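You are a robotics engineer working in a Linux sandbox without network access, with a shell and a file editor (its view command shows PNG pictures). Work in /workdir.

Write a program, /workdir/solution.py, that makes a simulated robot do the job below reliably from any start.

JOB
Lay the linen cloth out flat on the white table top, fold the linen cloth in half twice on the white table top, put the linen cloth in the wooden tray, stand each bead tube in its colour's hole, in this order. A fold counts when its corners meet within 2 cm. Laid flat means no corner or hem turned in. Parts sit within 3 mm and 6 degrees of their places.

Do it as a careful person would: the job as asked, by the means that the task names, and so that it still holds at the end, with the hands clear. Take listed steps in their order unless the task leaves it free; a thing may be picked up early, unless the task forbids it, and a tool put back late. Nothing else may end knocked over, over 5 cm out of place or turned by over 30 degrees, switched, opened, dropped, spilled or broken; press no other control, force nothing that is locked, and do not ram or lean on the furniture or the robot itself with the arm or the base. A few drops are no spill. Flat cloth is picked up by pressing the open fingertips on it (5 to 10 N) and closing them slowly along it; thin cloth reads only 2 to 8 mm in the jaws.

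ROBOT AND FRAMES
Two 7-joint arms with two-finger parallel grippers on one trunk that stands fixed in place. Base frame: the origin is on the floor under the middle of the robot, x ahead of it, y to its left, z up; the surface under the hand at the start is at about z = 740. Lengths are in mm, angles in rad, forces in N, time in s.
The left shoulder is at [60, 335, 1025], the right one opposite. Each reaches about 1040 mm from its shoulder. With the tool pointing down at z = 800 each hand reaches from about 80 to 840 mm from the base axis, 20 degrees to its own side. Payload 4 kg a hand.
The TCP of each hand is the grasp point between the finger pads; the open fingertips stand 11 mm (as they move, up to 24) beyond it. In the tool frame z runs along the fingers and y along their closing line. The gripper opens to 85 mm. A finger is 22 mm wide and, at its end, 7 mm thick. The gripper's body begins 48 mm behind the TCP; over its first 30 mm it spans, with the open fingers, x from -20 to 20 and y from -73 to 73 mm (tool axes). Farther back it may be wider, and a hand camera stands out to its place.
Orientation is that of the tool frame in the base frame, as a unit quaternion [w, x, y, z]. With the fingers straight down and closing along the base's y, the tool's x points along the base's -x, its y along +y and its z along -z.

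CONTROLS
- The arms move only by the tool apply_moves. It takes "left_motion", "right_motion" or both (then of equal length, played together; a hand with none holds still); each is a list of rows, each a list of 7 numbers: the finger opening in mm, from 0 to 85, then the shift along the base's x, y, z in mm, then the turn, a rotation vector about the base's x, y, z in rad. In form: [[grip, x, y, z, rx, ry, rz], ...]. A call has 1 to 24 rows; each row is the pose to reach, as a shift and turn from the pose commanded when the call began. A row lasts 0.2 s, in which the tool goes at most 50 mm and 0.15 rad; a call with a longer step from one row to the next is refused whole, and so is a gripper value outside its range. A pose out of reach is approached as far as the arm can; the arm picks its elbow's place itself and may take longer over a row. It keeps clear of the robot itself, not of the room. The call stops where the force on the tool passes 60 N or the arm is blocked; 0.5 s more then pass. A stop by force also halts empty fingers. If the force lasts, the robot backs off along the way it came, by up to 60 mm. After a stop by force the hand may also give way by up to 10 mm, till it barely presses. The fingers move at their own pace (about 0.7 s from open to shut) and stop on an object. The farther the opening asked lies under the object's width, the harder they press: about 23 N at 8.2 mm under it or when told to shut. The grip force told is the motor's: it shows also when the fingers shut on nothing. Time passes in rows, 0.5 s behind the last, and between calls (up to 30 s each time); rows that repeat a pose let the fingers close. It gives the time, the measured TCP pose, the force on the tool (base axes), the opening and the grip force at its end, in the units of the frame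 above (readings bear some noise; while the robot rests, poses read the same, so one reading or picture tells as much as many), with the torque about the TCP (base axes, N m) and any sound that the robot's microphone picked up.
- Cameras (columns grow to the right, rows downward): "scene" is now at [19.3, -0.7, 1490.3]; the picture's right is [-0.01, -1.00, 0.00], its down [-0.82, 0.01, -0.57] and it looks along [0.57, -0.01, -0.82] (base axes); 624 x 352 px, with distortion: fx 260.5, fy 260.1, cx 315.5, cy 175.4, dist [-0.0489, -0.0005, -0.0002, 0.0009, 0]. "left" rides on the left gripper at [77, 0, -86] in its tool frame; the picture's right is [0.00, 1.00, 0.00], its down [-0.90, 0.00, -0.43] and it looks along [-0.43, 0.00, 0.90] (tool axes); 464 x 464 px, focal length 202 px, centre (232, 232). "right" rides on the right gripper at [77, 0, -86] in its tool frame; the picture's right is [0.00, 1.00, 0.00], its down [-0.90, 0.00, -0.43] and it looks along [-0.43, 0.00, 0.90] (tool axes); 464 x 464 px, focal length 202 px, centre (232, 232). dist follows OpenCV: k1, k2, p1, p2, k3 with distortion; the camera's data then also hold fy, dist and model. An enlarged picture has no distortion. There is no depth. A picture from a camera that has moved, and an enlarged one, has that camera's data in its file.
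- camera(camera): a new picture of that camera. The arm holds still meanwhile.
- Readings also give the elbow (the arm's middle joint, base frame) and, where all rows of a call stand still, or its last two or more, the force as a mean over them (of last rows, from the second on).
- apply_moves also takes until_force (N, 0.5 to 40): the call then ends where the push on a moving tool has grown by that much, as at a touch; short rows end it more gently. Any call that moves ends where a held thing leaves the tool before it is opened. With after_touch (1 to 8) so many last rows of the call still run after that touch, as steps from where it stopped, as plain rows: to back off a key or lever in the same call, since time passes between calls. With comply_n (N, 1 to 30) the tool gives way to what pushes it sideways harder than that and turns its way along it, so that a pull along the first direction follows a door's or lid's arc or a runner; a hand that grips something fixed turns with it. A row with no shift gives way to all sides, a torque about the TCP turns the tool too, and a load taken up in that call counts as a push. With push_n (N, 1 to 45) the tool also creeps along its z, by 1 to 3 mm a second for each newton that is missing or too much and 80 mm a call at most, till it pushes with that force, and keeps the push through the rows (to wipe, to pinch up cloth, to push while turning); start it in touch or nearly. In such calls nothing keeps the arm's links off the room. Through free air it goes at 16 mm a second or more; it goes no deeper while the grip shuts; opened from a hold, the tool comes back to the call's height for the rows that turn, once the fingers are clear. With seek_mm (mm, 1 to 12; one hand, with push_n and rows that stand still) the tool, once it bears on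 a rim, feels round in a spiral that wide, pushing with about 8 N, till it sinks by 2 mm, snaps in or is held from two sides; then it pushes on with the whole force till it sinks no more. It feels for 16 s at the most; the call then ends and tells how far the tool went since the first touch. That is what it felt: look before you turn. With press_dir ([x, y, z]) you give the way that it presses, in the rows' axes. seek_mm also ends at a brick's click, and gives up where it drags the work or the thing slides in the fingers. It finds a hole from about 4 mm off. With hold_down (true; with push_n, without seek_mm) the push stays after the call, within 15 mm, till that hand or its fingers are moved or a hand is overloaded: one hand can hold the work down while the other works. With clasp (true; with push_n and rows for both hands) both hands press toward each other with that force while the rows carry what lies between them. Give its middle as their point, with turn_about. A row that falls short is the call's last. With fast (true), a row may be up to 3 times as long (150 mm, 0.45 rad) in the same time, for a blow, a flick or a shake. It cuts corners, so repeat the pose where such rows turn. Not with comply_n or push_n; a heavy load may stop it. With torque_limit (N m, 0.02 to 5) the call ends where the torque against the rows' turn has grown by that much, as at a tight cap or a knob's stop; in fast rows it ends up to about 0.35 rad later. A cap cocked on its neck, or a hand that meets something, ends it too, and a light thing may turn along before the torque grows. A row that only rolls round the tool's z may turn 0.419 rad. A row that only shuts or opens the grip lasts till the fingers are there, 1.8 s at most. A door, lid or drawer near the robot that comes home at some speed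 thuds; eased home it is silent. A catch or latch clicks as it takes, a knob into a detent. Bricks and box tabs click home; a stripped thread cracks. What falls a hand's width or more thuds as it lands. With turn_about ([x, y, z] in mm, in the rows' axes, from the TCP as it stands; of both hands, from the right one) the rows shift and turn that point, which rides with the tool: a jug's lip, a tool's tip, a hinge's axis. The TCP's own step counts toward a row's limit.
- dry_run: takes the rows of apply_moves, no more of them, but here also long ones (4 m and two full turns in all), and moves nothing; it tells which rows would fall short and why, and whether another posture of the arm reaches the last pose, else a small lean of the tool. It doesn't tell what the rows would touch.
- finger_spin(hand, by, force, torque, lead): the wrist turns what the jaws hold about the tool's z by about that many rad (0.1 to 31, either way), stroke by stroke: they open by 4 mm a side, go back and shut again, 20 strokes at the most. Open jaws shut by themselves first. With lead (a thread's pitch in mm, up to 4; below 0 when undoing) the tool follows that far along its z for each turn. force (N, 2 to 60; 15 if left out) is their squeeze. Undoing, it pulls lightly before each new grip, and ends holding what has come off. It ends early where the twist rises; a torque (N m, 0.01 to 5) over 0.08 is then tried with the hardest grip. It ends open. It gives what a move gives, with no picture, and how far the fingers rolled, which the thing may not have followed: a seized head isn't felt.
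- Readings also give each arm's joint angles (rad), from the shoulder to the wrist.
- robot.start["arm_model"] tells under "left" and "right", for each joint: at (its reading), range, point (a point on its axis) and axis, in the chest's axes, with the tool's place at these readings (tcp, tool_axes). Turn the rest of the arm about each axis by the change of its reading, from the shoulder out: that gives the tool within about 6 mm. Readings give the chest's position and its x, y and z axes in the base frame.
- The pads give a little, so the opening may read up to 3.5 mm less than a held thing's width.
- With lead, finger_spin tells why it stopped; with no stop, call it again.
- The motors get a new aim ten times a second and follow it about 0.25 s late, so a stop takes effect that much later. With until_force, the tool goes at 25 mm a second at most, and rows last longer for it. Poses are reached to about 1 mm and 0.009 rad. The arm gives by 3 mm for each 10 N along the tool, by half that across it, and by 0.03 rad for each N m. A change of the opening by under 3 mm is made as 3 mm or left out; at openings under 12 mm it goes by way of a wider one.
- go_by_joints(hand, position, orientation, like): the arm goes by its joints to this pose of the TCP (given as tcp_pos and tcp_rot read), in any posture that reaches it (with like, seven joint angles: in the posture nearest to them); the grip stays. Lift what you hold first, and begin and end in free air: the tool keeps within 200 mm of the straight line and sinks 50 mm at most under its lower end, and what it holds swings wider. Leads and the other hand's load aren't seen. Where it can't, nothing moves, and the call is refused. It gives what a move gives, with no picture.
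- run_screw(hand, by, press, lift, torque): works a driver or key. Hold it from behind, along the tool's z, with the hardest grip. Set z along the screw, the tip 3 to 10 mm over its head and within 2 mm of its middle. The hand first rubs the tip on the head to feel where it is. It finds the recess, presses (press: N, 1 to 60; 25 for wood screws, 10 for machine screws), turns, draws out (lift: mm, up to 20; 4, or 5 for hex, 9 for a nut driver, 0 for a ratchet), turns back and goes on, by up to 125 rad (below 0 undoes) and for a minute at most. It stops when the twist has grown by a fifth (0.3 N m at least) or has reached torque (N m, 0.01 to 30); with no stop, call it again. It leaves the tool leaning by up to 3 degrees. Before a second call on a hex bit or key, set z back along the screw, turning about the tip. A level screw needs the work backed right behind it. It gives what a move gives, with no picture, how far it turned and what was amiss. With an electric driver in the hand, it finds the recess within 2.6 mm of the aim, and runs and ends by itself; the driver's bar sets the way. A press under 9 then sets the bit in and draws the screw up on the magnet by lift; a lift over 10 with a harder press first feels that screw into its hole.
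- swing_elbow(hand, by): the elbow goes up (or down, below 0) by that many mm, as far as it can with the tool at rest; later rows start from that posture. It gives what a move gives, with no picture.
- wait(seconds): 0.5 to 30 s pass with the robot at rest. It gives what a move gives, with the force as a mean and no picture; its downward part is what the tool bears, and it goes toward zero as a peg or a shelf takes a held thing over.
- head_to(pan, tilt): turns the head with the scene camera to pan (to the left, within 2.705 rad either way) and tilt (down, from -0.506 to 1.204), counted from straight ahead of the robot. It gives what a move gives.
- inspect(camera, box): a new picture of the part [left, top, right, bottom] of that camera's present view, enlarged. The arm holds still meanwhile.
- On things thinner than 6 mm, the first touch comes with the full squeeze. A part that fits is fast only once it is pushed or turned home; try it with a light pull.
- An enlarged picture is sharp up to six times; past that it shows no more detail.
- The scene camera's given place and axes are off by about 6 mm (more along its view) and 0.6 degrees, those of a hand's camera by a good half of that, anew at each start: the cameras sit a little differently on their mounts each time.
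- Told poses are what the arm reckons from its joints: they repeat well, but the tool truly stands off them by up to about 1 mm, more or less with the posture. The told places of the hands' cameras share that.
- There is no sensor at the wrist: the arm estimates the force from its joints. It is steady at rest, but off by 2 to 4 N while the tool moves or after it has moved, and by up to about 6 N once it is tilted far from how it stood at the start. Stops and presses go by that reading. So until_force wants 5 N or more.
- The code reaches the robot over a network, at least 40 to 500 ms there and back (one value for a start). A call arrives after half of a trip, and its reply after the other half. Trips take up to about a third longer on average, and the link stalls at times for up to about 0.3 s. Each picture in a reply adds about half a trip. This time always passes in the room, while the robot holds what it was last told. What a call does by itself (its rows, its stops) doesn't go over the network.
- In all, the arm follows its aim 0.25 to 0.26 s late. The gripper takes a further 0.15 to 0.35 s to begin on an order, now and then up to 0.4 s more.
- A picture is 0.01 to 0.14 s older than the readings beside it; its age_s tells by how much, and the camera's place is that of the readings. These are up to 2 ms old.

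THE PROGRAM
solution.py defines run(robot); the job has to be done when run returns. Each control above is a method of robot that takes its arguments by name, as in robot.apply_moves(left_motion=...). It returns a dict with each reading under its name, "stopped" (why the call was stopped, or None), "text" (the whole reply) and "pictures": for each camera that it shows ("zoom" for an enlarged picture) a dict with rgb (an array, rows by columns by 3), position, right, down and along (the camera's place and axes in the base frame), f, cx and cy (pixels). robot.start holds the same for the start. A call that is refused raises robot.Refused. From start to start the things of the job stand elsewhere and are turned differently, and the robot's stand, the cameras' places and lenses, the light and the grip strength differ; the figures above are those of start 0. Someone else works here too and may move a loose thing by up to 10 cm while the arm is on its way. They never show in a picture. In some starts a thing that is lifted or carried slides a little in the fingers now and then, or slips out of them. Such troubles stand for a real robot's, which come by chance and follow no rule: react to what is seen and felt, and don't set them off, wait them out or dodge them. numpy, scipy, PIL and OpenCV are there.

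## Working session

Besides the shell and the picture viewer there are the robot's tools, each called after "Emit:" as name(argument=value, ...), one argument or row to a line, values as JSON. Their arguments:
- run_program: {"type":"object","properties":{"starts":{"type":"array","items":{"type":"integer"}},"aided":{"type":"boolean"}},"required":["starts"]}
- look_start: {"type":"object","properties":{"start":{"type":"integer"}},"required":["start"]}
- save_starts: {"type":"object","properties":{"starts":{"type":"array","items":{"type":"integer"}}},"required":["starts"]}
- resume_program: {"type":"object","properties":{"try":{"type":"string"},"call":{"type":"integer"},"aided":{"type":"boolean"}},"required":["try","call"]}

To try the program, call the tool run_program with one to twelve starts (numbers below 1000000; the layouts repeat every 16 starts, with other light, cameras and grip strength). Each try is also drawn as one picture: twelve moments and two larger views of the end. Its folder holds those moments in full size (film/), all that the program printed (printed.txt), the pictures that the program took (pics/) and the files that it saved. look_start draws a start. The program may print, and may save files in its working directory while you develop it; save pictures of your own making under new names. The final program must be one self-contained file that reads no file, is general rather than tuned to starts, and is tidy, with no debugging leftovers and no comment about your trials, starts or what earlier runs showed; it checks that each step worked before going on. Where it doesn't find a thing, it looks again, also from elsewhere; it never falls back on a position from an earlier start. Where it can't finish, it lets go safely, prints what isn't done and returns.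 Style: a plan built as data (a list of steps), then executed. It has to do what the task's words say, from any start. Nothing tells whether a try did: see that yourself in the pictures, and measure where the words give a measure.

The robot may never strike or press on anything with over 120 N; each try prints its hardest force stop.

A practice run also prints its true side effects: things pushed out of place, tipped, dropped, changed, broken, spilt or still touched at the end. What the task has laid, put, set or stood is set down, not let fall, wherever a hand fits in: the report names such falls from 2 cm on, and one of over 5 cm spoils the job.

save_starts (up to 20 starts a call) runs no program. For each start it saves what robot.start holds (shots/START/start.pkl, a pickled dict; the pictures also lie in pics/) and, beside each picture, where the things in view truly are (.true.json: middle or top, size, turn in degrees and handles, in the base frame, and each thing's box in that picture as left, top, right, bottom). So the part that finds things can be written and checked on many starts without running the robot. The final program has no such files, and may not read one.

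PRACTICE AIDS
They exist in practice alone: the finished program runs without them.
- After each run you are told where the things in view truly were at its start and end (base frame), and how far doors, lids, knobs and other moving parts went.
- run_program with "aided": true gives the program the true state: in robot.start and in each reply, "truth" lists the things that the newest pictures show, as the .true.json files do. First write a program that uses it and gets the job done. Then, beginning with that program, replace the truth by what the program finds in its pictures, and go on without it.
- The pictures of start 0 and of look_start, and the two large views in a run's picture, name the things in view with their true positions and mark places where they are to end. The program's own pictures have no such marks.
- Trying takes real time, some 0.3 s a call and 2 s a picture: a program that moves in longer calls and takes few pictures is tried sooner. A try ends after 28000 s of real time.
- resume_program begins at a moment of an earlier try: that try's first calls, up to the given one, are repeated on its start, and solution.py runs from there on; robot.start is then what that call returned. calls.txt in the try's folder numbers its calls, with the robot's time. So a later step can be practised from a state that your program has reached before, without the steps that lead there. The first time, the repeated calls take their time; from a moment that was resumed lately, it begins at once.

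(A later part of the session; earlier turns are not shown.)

```bash
cd /workdir; cat src/a_head.py src/b_geom.py src/e_outline.py src/l_plan.py dev/plan_test.py
```

```text
"""Lay a cloth flat, fold it twice, put it in the tray, and stand the bead tubes in their holes.

Lengths are in mm and angles in rad, in the robot's base frame. The file goes from geometry over
pictures and arm moves to the skills of the job; PLAN, at the end, lists the steps that run() executes.
"""
import heapq
from collections import Counter
from dataclasses import dataclass, replace
from functools import partial
from itertools import islice, permutations
from typing import Callable

import cv2
import numpy as np
from scipy.ndimage import gaussian_filter1d, maximum_filter1d
from scipy.optimize import least_squares
from scipy.spatial.transform import Rotation
from scipy.special import expit

# The robot.
HANDS = ("left", "right")
SIDE = {"left": 1, "right": -1}
SHOULDER = {"left": np.array([60., 335., 1025.]), "right": np.array([60., -335., 1025.])}
TIP_BEYOND_TCP = 24.
WRIST_BEHIND_TIP = 333.5
EASY_REACH, FULL_REACH = 680., 710.       # from shoulder to wrist
CAMERA_ON_TOOL = np.array([77., 0., -86.])
CAMERA_AXES = np.array([[0., 1., 0.], [-.9027, 0., -.4302], [-.4302, 0., .9027]]).T
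HAND_CAMERA = {"f": 202., "cx": 232., "cy": 232.}
HAND_MOUNT_DOUBT = np.array([2.5, 2.5, 5., .005, .005, .005])      # how far a camera's told place and axes may be off
HEAD_MOUNT_DOUBT = np.array([5., 5., 9., .009, .009, .009])
ELBOW_UP = [-.6, .3, -.6, 1.9, .2, .9, 0.]

# The things of the job.
TABLE_Z = 740.
TABLE_SIZE = (680., 625.)
CLOTH_SIDE = 276.
TRAY_SIZE = (234., 184.)
TRAY_INNER = 174.
TRAY_FLOOR_Z, RACK_Z = 745., 768.
HOLE_PITCH, HOLES_FROM_TRAY = 46., 117.
RING_RADII = (14.3, 20.3)
CAP_RADIUS, TUBE_HEIGHT = 12., 56.
CAP_Z = TABLE_Z + TUBE_HEIGHT
HOLE_FLOOR_Z = 746.
HUES = {"orange": 23., "green": 127., "blue": 227., "pink": 328.}
WOOD_HUE = 32.
NEIGHBOUR_GAP, NEIGHBOUR_TOP = 55., 930.  # things on the table to the left stand this far off and this high


class Trouble(Exception):
    """A step did not come out as it should."""


class Slip(Trouble):
    """What a hand held has left its fingers."""


class Spoiled(Trouble):
    """The cloth no longer lies as the steps so far should have left it."""


# ---------------------------------------------------------------- geometry

def norm(v):
    return float(np.linalg.norm(v))


def unit(v):
    return np.asarray(v, float) / max(norm(v), 1e-9)


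def heading(angle):
    return np.array([np.cos(angle), np.sin(angle)])


def bearing(v):
    return float(np.arctan2(v[1], v[0]))


def left_of(v):
    return np.array([-v[1], v[0]])


def turned(v, angle):
    return np.cos(angle) * v + np.sin(angle) * np.stack([-v[..., 1], v[..., 0]], -1)


def cross(a, b):
    return a[..., 0] * b[..., 1] - a[..., 1] * b[..., 0]


def wrap(angle):
    return (angle + np.pi) % (2 * np.pi) - np.pi


def angle_between(u, v):
    """In degrees."""
    return float(np.degrees(np.arccos(np.clip(unit(u) @ unit(v), -1, 1))))


def at_height(p, z):
    p = np.asarray(p, float)[..., :2]
    return np.concatenate([p, np.full(p.shape[:-1] + (1,), float(z))], -1)


def turn(vector):
    return Rotation.from_rotvec(vector).as_matrix()


def turn_between(start, end):
    return Rotation.from_matrix(end @ start.T).as_rotvec()


def fit_line(points):
    """A point and the direction of the line through the points; strays count little."""
    weights = np.ones(len(points))
    for _ in range(6):
        middle = weights @ points / weights.sum()
        direction = np.linalg.svd((points - middle) * np.sqrt(weights)[:, None], full_matrices=False)[2][0]
        weights = 1 / (1 + (cross(points - middle, direction) / 1.5) ** 2) ** 2
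    return middle, direction * np.sign(direction @ (points[-1] - points[0]))


def meeting(line_a, line_b):
    (p, u), (q, v) = line_a, line_b
    return p + u * cross(q - p, v) / (cross(u, v) or 1e-9)


def fit_circle(points, guess, radius):
    """Middle and radius of the circle through the points, and the share of them that lie on it."""
    def misses(x):
        return np.linalg.norm(points - x[:2], axis=1) - x[2]
    fit = least_squares(misses, [*guess, radius], loss="cauchy", f_scale=.25)
    return fit.x[:2], fit.x[2], float(np.mean(np.abs(misses(fit.x)) < .6))


def polygon_area(points):
    return abs(cross(points, np.roll(points, -1, 0)).sum()) / 2


@dataclass
class Table:
    """The white top, by its near left corner and the ways to the right and to the back."""
    corner: np.ndarray
    back: np.ndarray

    @property
    def right(self):
        return -left_of(self.back)

    @property
    def middle(self):
        return self.point(TABLE_SIZE[0] / 2, TABLE_SIZE[1] / 2)

    def point(self, across, depth):
        return self.corner + across * self.right + depth * self.back

    def place(self, p):
        d = np.asarray(p)[..., :2] - self.corner
        return np.stack([d @ self.right, d @ self.back], -1)

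    def holds(self, p, margin=0.):
        place = self.place(p)
        return np.all((place > margin) & (place < np.array(TABLE_SIZE) - margin), -1)

    def outline(self):
        return np.array([self.point(a * TABLE_SIZE[0], b * TABLE_SIZE[1]) for a in (0, 1) for b in (0, 1)])


@dataclass
class Tray:
    """The tray, by the middle of its well and the way from there to its rack."""
    middle: np.ndarray
    to_rack: np.ndarray

    @property
    def rack(self):
        return self.middle + HOLES_FROM_TRAY * self.to_rack

    def hole(self, colour):
        return self.rack - rank_of(colour) * HOLE_PITCH * left_of(self.to_rack)

    def place(self, p):
        d = np.asarray(p)[..., :2] - self.middle
        return np.stack([d @ self.to_rack, d @ left_of(self.to_rack)], -1)

    def distance(self, p):
        """How far points lie outside the tray's footprint; below zero inside."""
        over = np.abs(self.place(p) - [(TRAY_SIZE[0] - TRAY_SIZE[1]) / 2, 0]) - np.array(TRAY_SIZE) / 2
        return np.linalg.norm(np.maximum(over, 0), axis=-1) + np.minimum(over.max(-1), 0)

    def inside(self, p):
        """How far points lie inside the well's walls; below zero outside."""
        return TRAY_INNER / 2 - np.abs(self.place(p)).max(-1)


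def rank_of(colour):
    """The place of a colour's hole in the rack's row, in pitches from its middle."""
    return list(HUES).index(colour) - 1.5


# ---------------------------------------------------------------- finding the cloth

OPEN_SHARE = .74        # of its full area, from which on the cloth counts as mostly open


@dataclass
class Corner:
    """A convex corner of the cloth's outline."""
    index: int          # of its point on the outline
    point: np.ndarray
    inward: np.ndarray
    angle: float        # between its edges, in degrees
    blunt: float        # how far beyond it its edges would meet
    chance: float       # that it is one of the cloth's own four corners and not a fold


class Cloth:
    """The cloth as it lies: its outline, anticlockwise with a point every mm, and the outline's corners."""

    def __init__(self, outline, view):
        self.outline, self.view = outline, view
        self.area = polygon_area(outline)
        self.share = self.area / CLOTH_SIDE ** 2
        self.middle = (outline.mean(0) + np.array(cv2.minAreaRect(outline.astype(np.float32))[0])) / 2
        before, after = outline - np.roll(outline, 10, 0), np.roll(outline, -10, 0) - outline
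        bend = np.arctan2(cross(before, after), (before * after).sum(1))
        sharpest = (bend > .45) & (bend >= maximum_filter1d(bend, 25, mode="wrap"))
        self.corners = [self.corner_at(index) for index in np.flatnonzero(sharpest)]

    def depth_of(self, p):
        """How far a point lies inside the outline; below zero outside."""
        return cv2.pointPolygonTest(self.outline.astype(np.float32), (float(p[0]), float(p[1])), True)

    def stretch(self, start, end):
        """The points of the outline from one index on to another."""
        return self.outline[(start + np.arange((end - start) % len(self.outline) + 1)) % len(self.outline)]

    def sheen(self, edge):
        """How much paler the cloth is along this piece of its outline than farther in, as where it is rolled over."""
        inside = edge[:, None] + np.array([[1.5], [3], [8]]) * left_of(unit(edge[-1] - edge[0]))
        red, green, _ = np.median(self.view.sample(at_height(inside, TABLE_Z + 1)), 0).T
        paleness = green / np.maximum(red, .01)
        return float(np.clip(paleness[:2].max() - paleness[2], -.1, .2))

    def corner_at(self, index):
        point, lines, legs = self.outline[index], [], []
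        edges = [self.outline[(index + way * np.arange(300)) % len(self.outline)] for way in (-1, 1)]
        for edge in edges:
            leg = next((k for k in range(12, 296, 3) if np.abs(sag(edge[4:4 + k])).max() > 1.5 + .02 * k), 296)
            lines.append(fit_line(edge[4:4 + min(leg - 2, 36)]))
            legs.append(leg + 2)
        angle, blunt = angle_between(lines[0][1], lines[1][1]), min(norm(meeting(*lines) - point), 40)
        inward = unit(lines[0][1] + lines[1][1] + .05 * left_of(lines[1][1]))
        if angle < 55:
            inward = unit(edges[0][55] + edges[1][55] - 2 * point)
        square = np.exp(-((angle - 88) / 17) ** 2 - (max(blunt - 3, 0) / 4) ** 2) * min(min(legs) / 45, 1)
        at_tip, near_tip = (angle_between(edges[0][k] - point, edges[1][k] - point) for k in (3, 6))
        rolled = max(self.sheen(edges[0][25:2:-1]), self.sheen(edges[1][3:26]))
        odds = 1.65 + 1.9 * square + norm(point - self.middle) / 45 - abs(near_tip - 90) / 26 - at_tip / 36 - 9 * rolled
        return Corner(index, point, inward, angle, blunt, float(expit(odds)))

    def hem_chance(self, first, second):
        """The chance that the outline from one corner on to another is one hem."""
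        edge, length = self.stretch(first.index, second.index), norm(second.point - first.point)
        if cross(edge, np.roll(edge, -1, 0)).sum() > self.area:
            return 0.
        straight = np.exp(-((length - CLOTH_SIDE + 6) / 10) ** 2 - (np.abs(sag(edge)).max() / 15) ** 2)
        right_run = np.exp(-((len(edge) - CLOTH_SIDE) / 20) ** 2)
        too_long = np.clip((length - CLOTH_SIDE - 4) / 15, 0, 3)
        return float(expit(.3 + 1.2 * np.log(first.chance * second.chance) + 2.2 * straight + 1.15 * right_run - 2.9 * too_long))

    def four_corners(self):
        """The four points of the outline that span the largest quadrilateral, anticlockwise, as indices."""
        count = len(self.outline)
        box = cv2.boxPoints(cv2.minAreaRect(self.outline.astype(np.float32)))
        picks = sorted(int(np.linalg.norm(self.outline - p, axis=1).argmin()) for p in box)
        for k in list(range(4)) * 2:
            a, b = picks[k - 1], picks[(k + 1) % 4]
            picks[k] = (a + int(np.argmin(sag(self.stretch(a, b))))) % count
        return picks

    def sides(self):
        """The outline in four pieces, each from one of its four corners to the next."""
        picks = self.four_corners()
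        return [self.stretch(picks[k], picks[(k + 1) % 4]) for k in range(4)]

    def is_open(self, least_side):
        """Whether all four of its own corners seem to lie out, however wavy it is between them."""
        return self.share > OPEN_SHARE and all(least_side < len(side) < CLOTH_SIDE + 40 for side in self.sides()) \
            and all(corner.chance > .1 and corner.angle < 120 for corner in map(self.corner_at, self.four_corners()))

    def frame(self, way):
        """The corners that bound it, facing this way: near left, near right, far right, far left."""
        sides = self.sides()
        if min(map(len, sides)) < 30:
            raise Spoiled("the cloth does not show four sides")
        lines = [fit_line(side[len(side) // 12:-len(side) // 12]) for side in sides]
        near, corners = int(np.argmax([left_of(direction) @ way for _, direction in lines])), []
        for k in range(near, near + 4):
            before, after = lines[(k - 1) % 4], lines[k % 4]
            rough, normals = meeting(before, after), np.array([-left_of(before[1]), -left_of(after[1])])
            offsets = self.outline - rough
            distances = np.linalg.norm(offsets, axis=1)
            corners.append(rough + (offsets[distances < distances.min() + 20] @ normals.T).max(0) @ normals)
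        return np.array(corners)

    def flaw(self, leeway=1.):
        """What keeps it from lying flat, or None."""
        picks = self.four_corners()
        points = self.outline[picks]
        sides = np.linalg.norm(points - np.roll(points, 1, 0), axis=1)
        diagonals = np.linalg.norm(points[:2] - points[2:], axis=1)
        if self.share < 1 - .065 * leeway or sides.min() < CLOTH_SIDE - 17 * leeway or np.ptp(diagonals) > 14 * leeway:
            return "it is not spread out"
        if max(np.abs(sag(side)).max() for side in self.sides()) > 13 * leeway:
            return "a hem is turned in"
        if any(corner.blunt > 5 or not 70 < corner.angle < 108 for corner in map(self.corner_at, picks)):
            return "a corner is turned in"
        return None


def sag(points):
    """How far each point lies to the left of the chord from the first to the last."""
    return cross(unit(points[-1] - points[0]), points - points[0])


def find_cloth(view, middle, half, table=None, z=TABLE_Z + 1):
    """The largest patch of the cloth's colour round the middle, as it shows against the table top."""
    step = 1. if half > 150 else .5
    image, places = view.from_above(middle, half, z, step)
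    mask = closed(cloth_mask(image), 3)
    if table is not None:
        mask &= table.holds(places, -NEIGHBOUR_GAP)
    contours = cv2.findContours(mask, cv2.RETR_EXTERNAL, cv2.CHAIN_APPROX_NONE)[0]
    if not contours or max(map(cv2.contourArea, contours)) * step ** 2 < 1500:
        return None
    columns, rows = max(contours, key=cv2.contourArea)[:, 0].T
    points = gaussian_filter1d(places[rows, columns], 1 / step, axis=0, mode="wrap")
    if cross(points, np.roll(points, -1, 0)).sum() < 0:
        points = points[::-1]
    points = np.vstack([points, points[:1]])
    run = np.concatenate([[0], np.cumsum(np.linalg.norm(np.diff(points, axis=0), axis=1))])
    return Cloth(np.stack([np.interp(np.arange(0, run[-1]), run, column) for column in points.T], 1), view)


# ---------------------------------------------------------------- the plan

def take_hands_clear(bench):
    for hand in sorted(HANDS, key=lambda hand: -bench.arms.pose(hand).tip[2]):
        try:
            bench.arms.park(hand)
        except Trouble:
            bench.arms.reset(hand)


def recover(bench):
    """Set down what the hands hold and take them clear of the work."""
    arms = bench.arms
    bench.cloth = None
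    holds_tube = arms.opening[TUBE_HAND] == TUBE_GRIP and arms.gap(TUBE_HAND) > 16
    for action in (set_tube_down if holds_tube else set_cloth_down, take_hands_clear):
        for _ in range(2):
            try:
                action(bench)
                break
            except Trouble as trouble:
                print(f"While letting go: {trouble}.")


@dataclass
class Step:
    name: str
    action: Callable
    tries: int = 4


LAY_FLAT = Step("lay the cloth flat", lay_flat, 2)
PLAN = [
    Step("find the white table top", find_the_table, 2),
    Step("calibrate the right hand's camera", partial(calibrate_hand_camera, hand="right")),
    Step("calibrate the head's camera", calibrate_head_camera),
    Step("calibrate the left hand's camera", partial(calibrate_hand_camera, hand="left")),
    Step("measure the table", measure_table),
    LAY_FLAT,
    Step("fold the cloth in half", fold_in_half, 8),
    Step("fold the cloth in half again", fold_in_half_again, 8),
    Step("put the cloth in the tray", put_in_tray),
    *(Step(f"stand the {colour} tube in its hole", partial(stand_tube, colour=colour), 5) for colour in HUES),
    Step("take the hands clear", take_hands_clear),
]


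def run(robot):
    bench, index = Bench(robot), 0
    while index < len(PLAN):
        step = PLAN[index]
        try:
            print("STEP", step.name)  #D
            step.action(bench)
            index += 1
        except Trouble as trouble:
            print(f"Could not {step.name}: {trouble}.")
            recover(bench)
            bench.setbacks[step.name] += 1
            if bench.setbacks[step.name] >= step.tries:
                print("Not done: " + "; ".join(later.name for later in PLAN[index:-1]) + ".")
                return
            if isinstance(trouble, Spoiled):
                index = PLAN.index(LAY_FLAT)
    print("All steps are done.")
import sys; sys.path.insert(0,'/workdir/dev')
from load import *
import load as L, json
L.dists=lambda:''
class R:
    class Refused(Exception): pass
def bench_for(s):
    st=pickle.load(open(f'/workdir/shots/{s}/start.pkl','rb')); r=R(); r.start=st
    T=json.load(open(f'/workdir/shots/{s}/pics/000_scene.true.json')); p={'truth':T['things']}
    b=Bench(r); b.table=true_table(p); b.tray=true_tray(p)
    b.tubes={c:np.array(t['centre'][:2]) for c,t in zip(HUES,tru(p,'bead tube'))}
    return b
def rect(b,t,s,w,d,a=0):
    return np.array([b.table.point(t,s)+turned(i*w/2*b.table.right+j*d/2*b.table.back,a) for i,j in((-1,-1),(1,-1),(1,1),(-1,1))])
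class NoView:
    def sample(s,p): return np.ones(p.shape)
def cloth_of(C):
    pts=np.vstack([np.linspace(C[k],C[(k+1)%4],int(norm(C[k]-C[(k+1)%4])),endpoint=False) for k in range(4)]); return Cloth(pts,NoView())
if __name__=='__main__':
  for s in range(16):
    b=bench_for(s); t0=time.time()
    for c,t in list(b.tubes.items()):
        if b.table.place(t)[0]<b.lane()+188: del b.tubes[c]; b.tubes[c]=free_spot(b,t); print(' moved',b.table.place(t),b.table.place(b.tubes[c]))
    c=cloth_of(rect(b,b.lane(),175,277,277)); P=first_ridge(b,c)
    out=[s,'free',b.free_width(),'lane',b.lane(),c.flaw(),c.is_open(248),P and ['%.2f tw%.2f'%(norm(p.lean),p.twist) for p in P]]
    C=rect(b,b.lane(),130,277,138); P=second_ridge(b,C); b.to_fold=b.table.back
    if P is None:
        got=[]; L.wipe=lambda b,*st,**k: got.append(st)
        turn_doubled(b,C,0.); out+=[[('%.2f'%norm(p.lean),'%.1f'%p.twist) for p in got[0][0]+got[0][-1]]]
    else: out+=[[round(norm(p.lean),2) for p in P]]
    pose,f,way=choose_carry(b,rect(b,180,130,138,138)); st=tray_stations(b.tray,pose,f,way)
    out+=['carry',pose.hand,'%.2f'%norm(pose.lean),'tw %.1f %.1f'%(pose.twist,st[-1].twist),'reach',round(max(x.reach for x in st)),round(way@b.tray.to_rack),'%.1fs'%(time.time()-t0)]
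    print(*out)
  b=bench_for(4); C=rect(b,120,175,250,260,.2); print(b.table.place(C),b.table.place(square_for(b,C)))
```

```bash
cd /workdir; cat src/f_arms.py src/g_bench.py
```

```text
# ---------------------------------------------------------------- moving the arms

@dataclass(frozen=True)
class Pose:
    """Where a hand's fingertips are, the bearing of its camera's side, and how its fingers lean from straight down."""
    hand: str
    tip: np.ndarray
    yaw: float
    lean: np.ndarray

    @property
    def axes(self):
        return turn([self.lean[1], -self.lean[0], 0]) @ turn([0, 0, self.yaw]) @ np.diag([1., -1., -1.])

    @property
    def tcp(self):
        return self.tip - TIP_BEYOND_TCP * self.axes[:, 2]

    @property
    def reach(self):
        return norm(self.tip - WRIST_BEHIND_TIP * self.axes[:, 2] - SHOULDER[self.hand])

    @property
    def twist(self):
        """The yaw, counted from the way out from the shoulder."""
        return wrap(self.yaw - outward(self.hand, self.tip))

    def at(self, p=None, z=None):
        return replace(self, tip=at_height(self.tip if p is None else p, self.tip[2] if z is None else z))

    def shifted(self, way, z=None):
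        return self.at(self.tip[:2] + way, z)

    def swung(self, angle):
        """The same pose, turned about the upright through its fingertips."""
        return replace(self, yaw=self.yaw + angle, lean=turned(self.lean, angle))

    def within(self, reach=FULL_REACH):
        """The same pose, leaning outward as far as the arm needs."""
        pose, out = self, heading(outward(self.hand, self.tip))
        while pose.reach > reach and norm(pose.lean) < 1.3:
            pose = replace(pose, lean=pose.lean + .02 * out)
        return pose

    def numbers(self):
        return np.array([*self.tip, outward(self.hand, self.tip) + self.twist, *self.lean])

    def hull(self, opening):
        """Points on the outside of the fingers, the gripper's body, the camera and the wrist."""
        boxes = ((11, opening / 2 + 7, 0), (11, opening / 2 + 14, -24), (14, opening / 2 + 24, -40),
                 (20, 73, -72), (45, 45, -160), (45, 45, -330))
        points = [(a * x, b * y, z) for x, y, z in boxes for a in (-1, 0, 1) for b in (-1, -.5, 0, .5, 1)]
        points += [(100, y, z) for y in (-25, 25) for z in (-100, -140)]
        return self.tip + np.array(points, float) @ self.axes.T

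    def balls(self, opening):
        """The middles and radii of balls that cover the fingers, the gripper's body, the camera and the wrist."""
        pairs = ((opening / 2 + 4, -10, 14), (opening / 2 + 12, -45, 18), (opening / 4 + 24, -85, 30))
        balls = np.array([(0, side * y, z, radius) for y, z, radius in pairs for side in (-1, 1)] + [(78, 0, -120, 31)]
                         + [(0, 0, z, radius) for z, radius in ((-125, 45), (-175, 48), (-225, 50), (-280, 55), (-333, 60))])
        return self.tip + balls[:, :3] @ self.axes.T, balls[:, 3]


def clearance(left, right, opening):
    (left_middles, left_radii), (right_middles, right_radii) = left.balls(opening), right.balls(opening)
    return (np.linalg.norm(left_middles[:, None] - right_middles, axis=-1) - left_radii[:, None] - right_radii).min()


def apart(poses, opening):
    """The poses of one or both hands; both lean away from each other as far as they need to stay clear."""
    for _ in range(20 if len(poses) == 2 else 0):
        if clearance(*poses, opening) > 12:
            break
        poses = [replace(pose, lean=pose.lean + .03 * unit((other.tip - pose.tip)[:2])) for pose, other in zip(poses, poses[::-1])]
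    return poses


def other_hand(hand):
    return HANDS[hand == "left"]


def outward(hand, p):
    return bearing(np.asarray(p)[:2] - SHOULDER[hand][:2])


def upright(hand, p, z, yaw):
    return Pose(hand, at_height(p, z), yaw, np.zeros(2))


def level_pose(hand, p, z, yaw, least=0.):
    """The pose that leans least while both fingertips stay at one height, or None if none is in reach."""
    way = heading(yaw) * np.sign(np.cos(yaw - outward(hand, p)))
    for lean in np.arange(least, .95, .03):
        pose = Pose(hand, at_height(p, z), yaw, lean * way)
        if max(pose.reach, pose.at(z=z + 70).reach) < FULL_REACH:
            return pose
    return None


def viewpoint(hand, target, distance, twist=0.):
    """A pose whose camera sees the target past the fingers, their tips that far from it."""
    out = outward(hand, target)
    for lean in np.arange(.12, 1.1, .03):
        pose = Pose(hand, target, out + twist, lean * heading(out))
        pose = replace(pose, tip=target - pose.axes @ [50, 0, distance])
        if pose.reach < EASY_REACH:
            break
    return pose


def park_pose(hand):
    return Pose(hand, np.array([330., SIDE[hand] * 470, 1000.]), 0., np.array([.1, 0.]))


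class Arms:
    """The robot's two arms and three cameras."""

    def __init__(self, robot):
        self.robot = robot
        self.reading = robot.start
        self.opening = {hand: 85. if self.gap(hand) > 30 else 0. for hand in HANDS}
        self.mounts = {camera: np.zeros(6) for camera in (*HANDS, "scene")}
        self.head = robot.start["pictures"].get("scene")

    def call(self, control, **arguments):
        try:
            reply = getattr(self.robot, control)(**arguments)
        except self.robot.Refused as refusal:
            raise Trouble(f"{control} was refused: {refusal}") from refusal
        if "left_tcp_pos" in reply:
            self.reading = reply
        return reply

    def gap(self, hand):
        return self.reading[hand + "_finger_gap"]

    def pose(self, hand):
        axes = Rotation.from_quat(np.roll(self.reading[hand + "_tcp_rot"], -1)).as_matrix()
        lean = unit(axes[:2, 2]) * np.arccos(np.clip(-axes[2, 2], -1, 1))
        yaw = bearing(turn([-lean[1], lean[0], 0]) @ axes[:, 0])
        return Pose(hand, self.reading[hand + "_tcp_pos"] + TIP_BEYOND_TCP * axes[:, 2], yaw, lean)

    def rows(self, motions, **options):
        """Play rows as they are; a stop that was not asked for is trouble."""
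        reply = self.call("apply_moves", **as_arguments(motions), **options)
        self.opening.update({hand: float(rows[-1][0]) for hand, rows in motions.items()})
        if "left the tool" in (reply["stopped"] or ""):
            if all(self.gap(hand) > 26 for hand in motions):
                return False
            raise Slip("what was held has left the fingers")
        if reply["stopped"] and "until_force" not in options:
            raise Trouble(f"a move was stopped: {reply['stopped']}")
        return bool(reply["stopped"])

    def way_through(self, stations, step, turn_step, opening):
        stations = [station if isinstance(station, list) else [station] for station in stations]
        way = [[self.pose(pose.hand) for pose in stations[0]]]
        for start, end in zip(way[:1] + stations, stations):
            for between in poses_between(start, end, step, turn_step):
                way += poses_between(way[-1], apart(between, opening), step + 2, turn_step + .005)
        return way

    def rows_along(self, way, opening):
        return {start.hand: [[self.opening[start.hand] if opening is None else opening,
                              *(pose.tcp - start.tcp), *turn_between(start.axes, pose.axes)] for pose in later]
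                for start, *later in zip(*way)}

    def move(self, *stations, opening=None, step=45., **options):
        """Go through stations, each a pose or a list of poses, one for each moving hand. True if a touch ended it."""
        way = self.way_through(stations, step, .14, max(self.opening.values()) if opening is None else opening)
        for first in range(0, len(way) - 1, 24):
            if self.rows(self.rows_along(way[first:first + 25], opening), **options):
                return True
        for pose in way[-1]:
            if norm(self.pose(pose.hand).tip - pose.tip) > 25:
                raise Trouble(f"the {pose.hand} hand fell short of its aim")
        return False

    def could_move(self, *stations):
        """Whether the arms would get through these stations without meeting their limits or each other."""
        motions = self.rows_along(self.way_through(stations, 500., 1.5, 60.)[:25], None)
        try:
            text = self.call("dry_run", **as_arguments(motions))["text"]
            print("dry", text[:230]) if "fall short" in text else None  #D
            return "fall short" not in text
        except Trouble:
            return False

    def way_to(self, poses, height=860.):
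        """The stations of the safe way to these poses: up, across, and down."""
        here = [self.pose(pose.hand) for pose in poses]
        heights = [max(a.tip[2], b.tip[2], height) for a, b in zip(here, poses)]
        return [[pose.at(z=z).within() for pose, z in zip(ends, heights)] for ends in (here, poses)] + [list(poses)]

    def travel(self, *poses, opening=None, height=860.):
        self.move(*self.way_to(poses, height), opening=opening)

    def park(self, *hands):
        away = [park_pose(hand) for hand in hands or HANDS if norm(self.pose(hand).tip - park_pose(hand).tip) > 20]
        if away:
            self.travel(*away)

    def reset(self, hand):
        """Park the hand with its elbow up and its wrist in the middle of its range."""
        pose = park_pose(hand)
        self.call("go_by_joints", hand=hand, position=pose.tcp.tolist(), like=ELBOW_UP,
                  orientation=np.roll(Rotation.from_matrix(pose.axes).as_quat(), 1).tolist())

    def grip(self, hands, opening):
        self.rows({hand: [[opening, 0, 0, 0, 0, 0, 0]] for hand in hands})

    def rise(self, hands, height=30.):
        self.rows({hand: [[self.opening[hand], 0, 0, height * k / 2, 0, 0, 0] for k in (1, 2)] for hand in hands})

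    def view(self, camera):
        picture = self.call("camera", camera=camera)["pictures"][camera]
        if camera == "scene":
            self.head = picture
        return View(picture, camera, self.mounts[camera])

    def close_view(self, camera, points):
        """An enlarged picture of the part of the camera's view that holds these points."""
        if camera == "scene":
            whole = View(self.head) if self.head else self.view(camera)
        else:
            pose = self.pose(camera)
            right, down, along = (pose.axes @ CAMERA_AXES).T
            whole = View({**HAND_CAMERA, "position": pose.tcp + pose.axes @ CAMERA_ON_TOOL, "right": right,
                          "down": down, "along": along, "rgb": np.empty((464, 464, 0))})
        pixels = whole.pixel(points)
        low = np.clip(pixels.min(0), 0, whole.size - 40)
        high = np.clip(pixels.max(0), low + 40, whole.size)
        reply = self.call("inspect", camera=camera, box=[int(x) for x in (*low, *high)])
        return View(reply["pictures"]["zoom"], camera, self.mounts[camera])


def as_arguments(motions):
    return {hand + "_motion": np.array(rows, float).tolist() for hand, rows in motions.items()}


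def poses_between(starts, ends, step, turn_step):
    """The stations from one to the next, near enough to each other for one row each."""
    changes = [end.numbers() - start.numbers() for start, end in zip(starts, ends)]
    count = max(max((norm(d[:3]) + TIP_BEYOND_TCP * norm(d[4:])) / step, (abs(d[3]) + norm(d[4:])) / turn_step) for d in changes)
    stations = []
    for share in np.linspace(0, 1, int(count) + 2)[1:]:
        numbers = [start.numbers() + share * d for start, d in zip(starts, changes)]
        stations.append([Pose(start.hand, n[:3], n[3], n[4:]) for start, n in zip(starts, numbers)])
    return stations


def around(p, z, radius):
    return at_height(np.asarray(p)[:2] + radius * heading(np.arange(8) * np.pi / 4).T, z)


# ---------------------------------------------------------------- keeping track of the bench

class Bench:
    """The arms, and where the things were last seen."""

    def __init__(self, robot):
        self.arms = Arms(robot)
        self.table = None
        self.tray = None
        self.tubes = {}
        self.placed = set()
        self.cloth = None           # as last seen, if nothing has touched it since
        self.to_fold = None         # the way from the cloth's open side to its last fold
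        self.setbacks = Counter()

    def top_at(self, points, margin):
        """The height of what stands at or near these points, the cloth aside."""
        top = np.where(self.table.place(points)[..., 0] < margin - NEIGHBOUR_GAP, NEIGHBOUR_TOP, 0.)
        top = np.maximum(top, RACK_Z * (self.tray.distance(points) < margin) * (self.tray.inside(points) < margin))
        for tube in self.tubes.values():
            height = CAP_Z + (HOLE_FLOOR_Z - TABLE_Z) * (self.tray.distance(tube) < 0)
            top = np.maximum(top, height * (np.linalg.norm(points[..., :2] - tube, axis=-1) < CAP_RADIUS + margin))
        return top

    def has_room(self, pose, opening, margin=6.):
        hull = pose.hull(opening)
        body = (pose.tip - hull) @ pose.axes[:, 2] > 60
        return bool(np.all(hull[:, 2] > np.maximum(self.top_at(hull, margin), body * (TABLE_Z + 6)) + 4))

    def free_width(self, depth=400.):
        """How wide the lane is: the strip along the table's left edge that the tray leaves free, to this depth."""
        across = np.arange(0., 360., 2.)
        taken = self.tray.distance(self.table.point(across[:, None, None], np.arange(0., depth, 4.)[:, None])) < 0
        return across[taken.any(1)].min(initial=360.)

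    def lane(self):
        """From the table's left edge to the middle of the lane."""
        return float(np.clip(self.free_width() / 2, CLOTH_SIDE / 2 + 6, 170))

    def search(self, find):
        """Apply find to the head's view of the table and, till it finds something, to views from the hands."""
        self.arms.park()
        found = find(self.arms.close_view("scene", np.vstack([at_height(self.table.outline(), z) for z in (700, 830)])))
        for hand, across, depth in (("right", 480, 160), ("right", 480, 420), ("left", 180, 160), ("left", 180, 420)):
            if found is not None:
                break
            self.arms.travel(viewpoint(hand, at_height(self.table.point(across, depth), TABLE_Z), 280), opening=85)
            found = find(self.arms.view(hand))
            self.arms.park(hand)
        return found

    def tray_in(self, view):
        return find_tray(view, self.table.middle, 440)

    def tube_in(self, view, colour):
        """Roughly where the tube of this colour stands on the table, its ring on the rack aside."""
        ring = view.relevel(self.tray.hole(colour), RACK_Z, CAP_Z)

        def allowed(places):
            return self.table.holds(places, -10) & (np.linalg.norm(places - ring, axis=-1) > 30) \
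                & (self.tray.distance(places) > -15)
        return spot_cap(view, colour, self.table.middle, 440, allowed)

    def look_over(self):
        """Find the tray again, and such tubes as show; gives the view."""
        def find(view):
            tray = self.tray_in(view)
            if tray is None and (wood := find_wood(view, self.table)) is not None:
                tray = find_tray(self.arms.close_view(view.camera, around(wood, RACK_Z, 170)), wood, 170)
            if tray is None:
                return None
            self.tray = tray
            seen = {colour: tray.hole(colour) if colour in self.placed else self.tube_in(view, colour) for colour in HUES}
            self.tubes = {colour: tube for colour, tube in seen.items() if tube is not None}
            return view
        view = self.search(find)
        if view is None:
            raise Trouble("the tray was not found")
        return view


def find_the_table(bench):
    arms = bench.arms
    for hand in HANDS:
        arms.reset(hand)
    for head in (None, (0., .85), (.35, .95), (-.35, .95)):
        if head:
            arms.call("head_to", pan=head[0], tilt=head[1])
        bench.table = find_table(arms.view("scene"))
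        if bench.table:
            return
    raise Trouble("the white table top was not found")


def sight_rings(bench, camera):
    """The rays to the rings of the rack, in the camera's own axes, each with its view and its ring's rank."""
    view = bench.arms.close_view(camera, around(bench.tray.rack, RACK_Z, 125))
    rings = find_rings(view, bench.tray.rack, 135)
    if len(rings) < 2:
        raise Trouble("the rings did not show")
    return [(view, rank_of(colour), (at_height(p, RACK_Z) - view.position) @ view.axes) for colour, p in rings.items()]


def ring_misses(sightings, mount, rack, row):
    """By how much the rays miss their rings, if the camera sits like this on its mount and the rack lies like this."""
    misses = []
    for view, rank, ray in sightings:
        eye, way = view.position + view.axes @ mount[:3], view.axes @ turn(mount[3:]) @ ray
        misses += list(eye[:2] + way[:2] * (RACK_Z - eye[2]) / way[2] - rack - rank * HOLE_PITCH * heading(row))
    return np.array(misses)


def calibrate_hand_camera(bench, hand):
    """Find how the hand's camera truly sits on its mount, from three views of the rack's rings."""
    arms, sightings = bench.arms, []
    arms.mounts[hand] = np.zeros(6)
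    bench.look_over()
    for twist, distance in ((-1.3, 130), (0., 270), (1.3, 130)):
        arms.travel(viewpoint(hand, at_height(bench.tray.rack, RACK_Z), distance, twist), opening=85, height=0.)
        sightings += sight_rings(bench, hand)
    fit = least_squares(lambda x: np.append(ring_misses(sightings, x[:6], x[6:8], x[8]) / .3, x[:6] / HAND_MOUNT_DOUBT),
                        [0, 0, 0, 0, 0, 0, *bench.tray.rack, bearing(-left_of(bench.tray.to_rack))], loss="soft_l1")
    if np.percentile(np.abs(fit.fun[:-6]), 75) > 3:
        raise Trouble("the views of the rings do not agree")
    arms.mounts[hand] = fit.x[:6]


def calibrate_head_camera(bench):
    """Find how the head's camera truly sits, from the rings as it and the right hand's camera see them."""
    arms = bench.arms
    arms.mounts["scene"] = np.zeros(6)
    arms.travel(viewpoint("right", at_height(bench.tray.rack, RACK_Z), 150), opening=85, height=0.)
    tray = bench.tray_in(arms.close_view("right", around(bench.tray.rack, RACK_Z, 125)))
    bench.look_over()
    if tray is None or norm(tray.rack - bench.tray.rack) > 45:
        raise Trouble("the cameras do not agree about the tray")
    sightings, row = sight_rings(bench, "scene"), bearing(-left_of(tray.to_rack))
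    arms.mounts["scene"] = least_squares(lambda x: np.append(ring_misses(sightings, x, tray.rack, row), x / HEAD_MOUNT_DOUBT),
                                         np.zeros(6)).x
    bench.tray = tray


def measure_table(bench):
    """Find the table's near left corner more exactly, with the left hand's camera."""
    arms, table = bench.arms, bench.table
    arms.park("right")
    arms.travel(viewpoint("left", at_height(table.point(130, 130), TABLE_Z), 280), opening=85)
    bench.table = refine_table(arms.view("left"), table)
```

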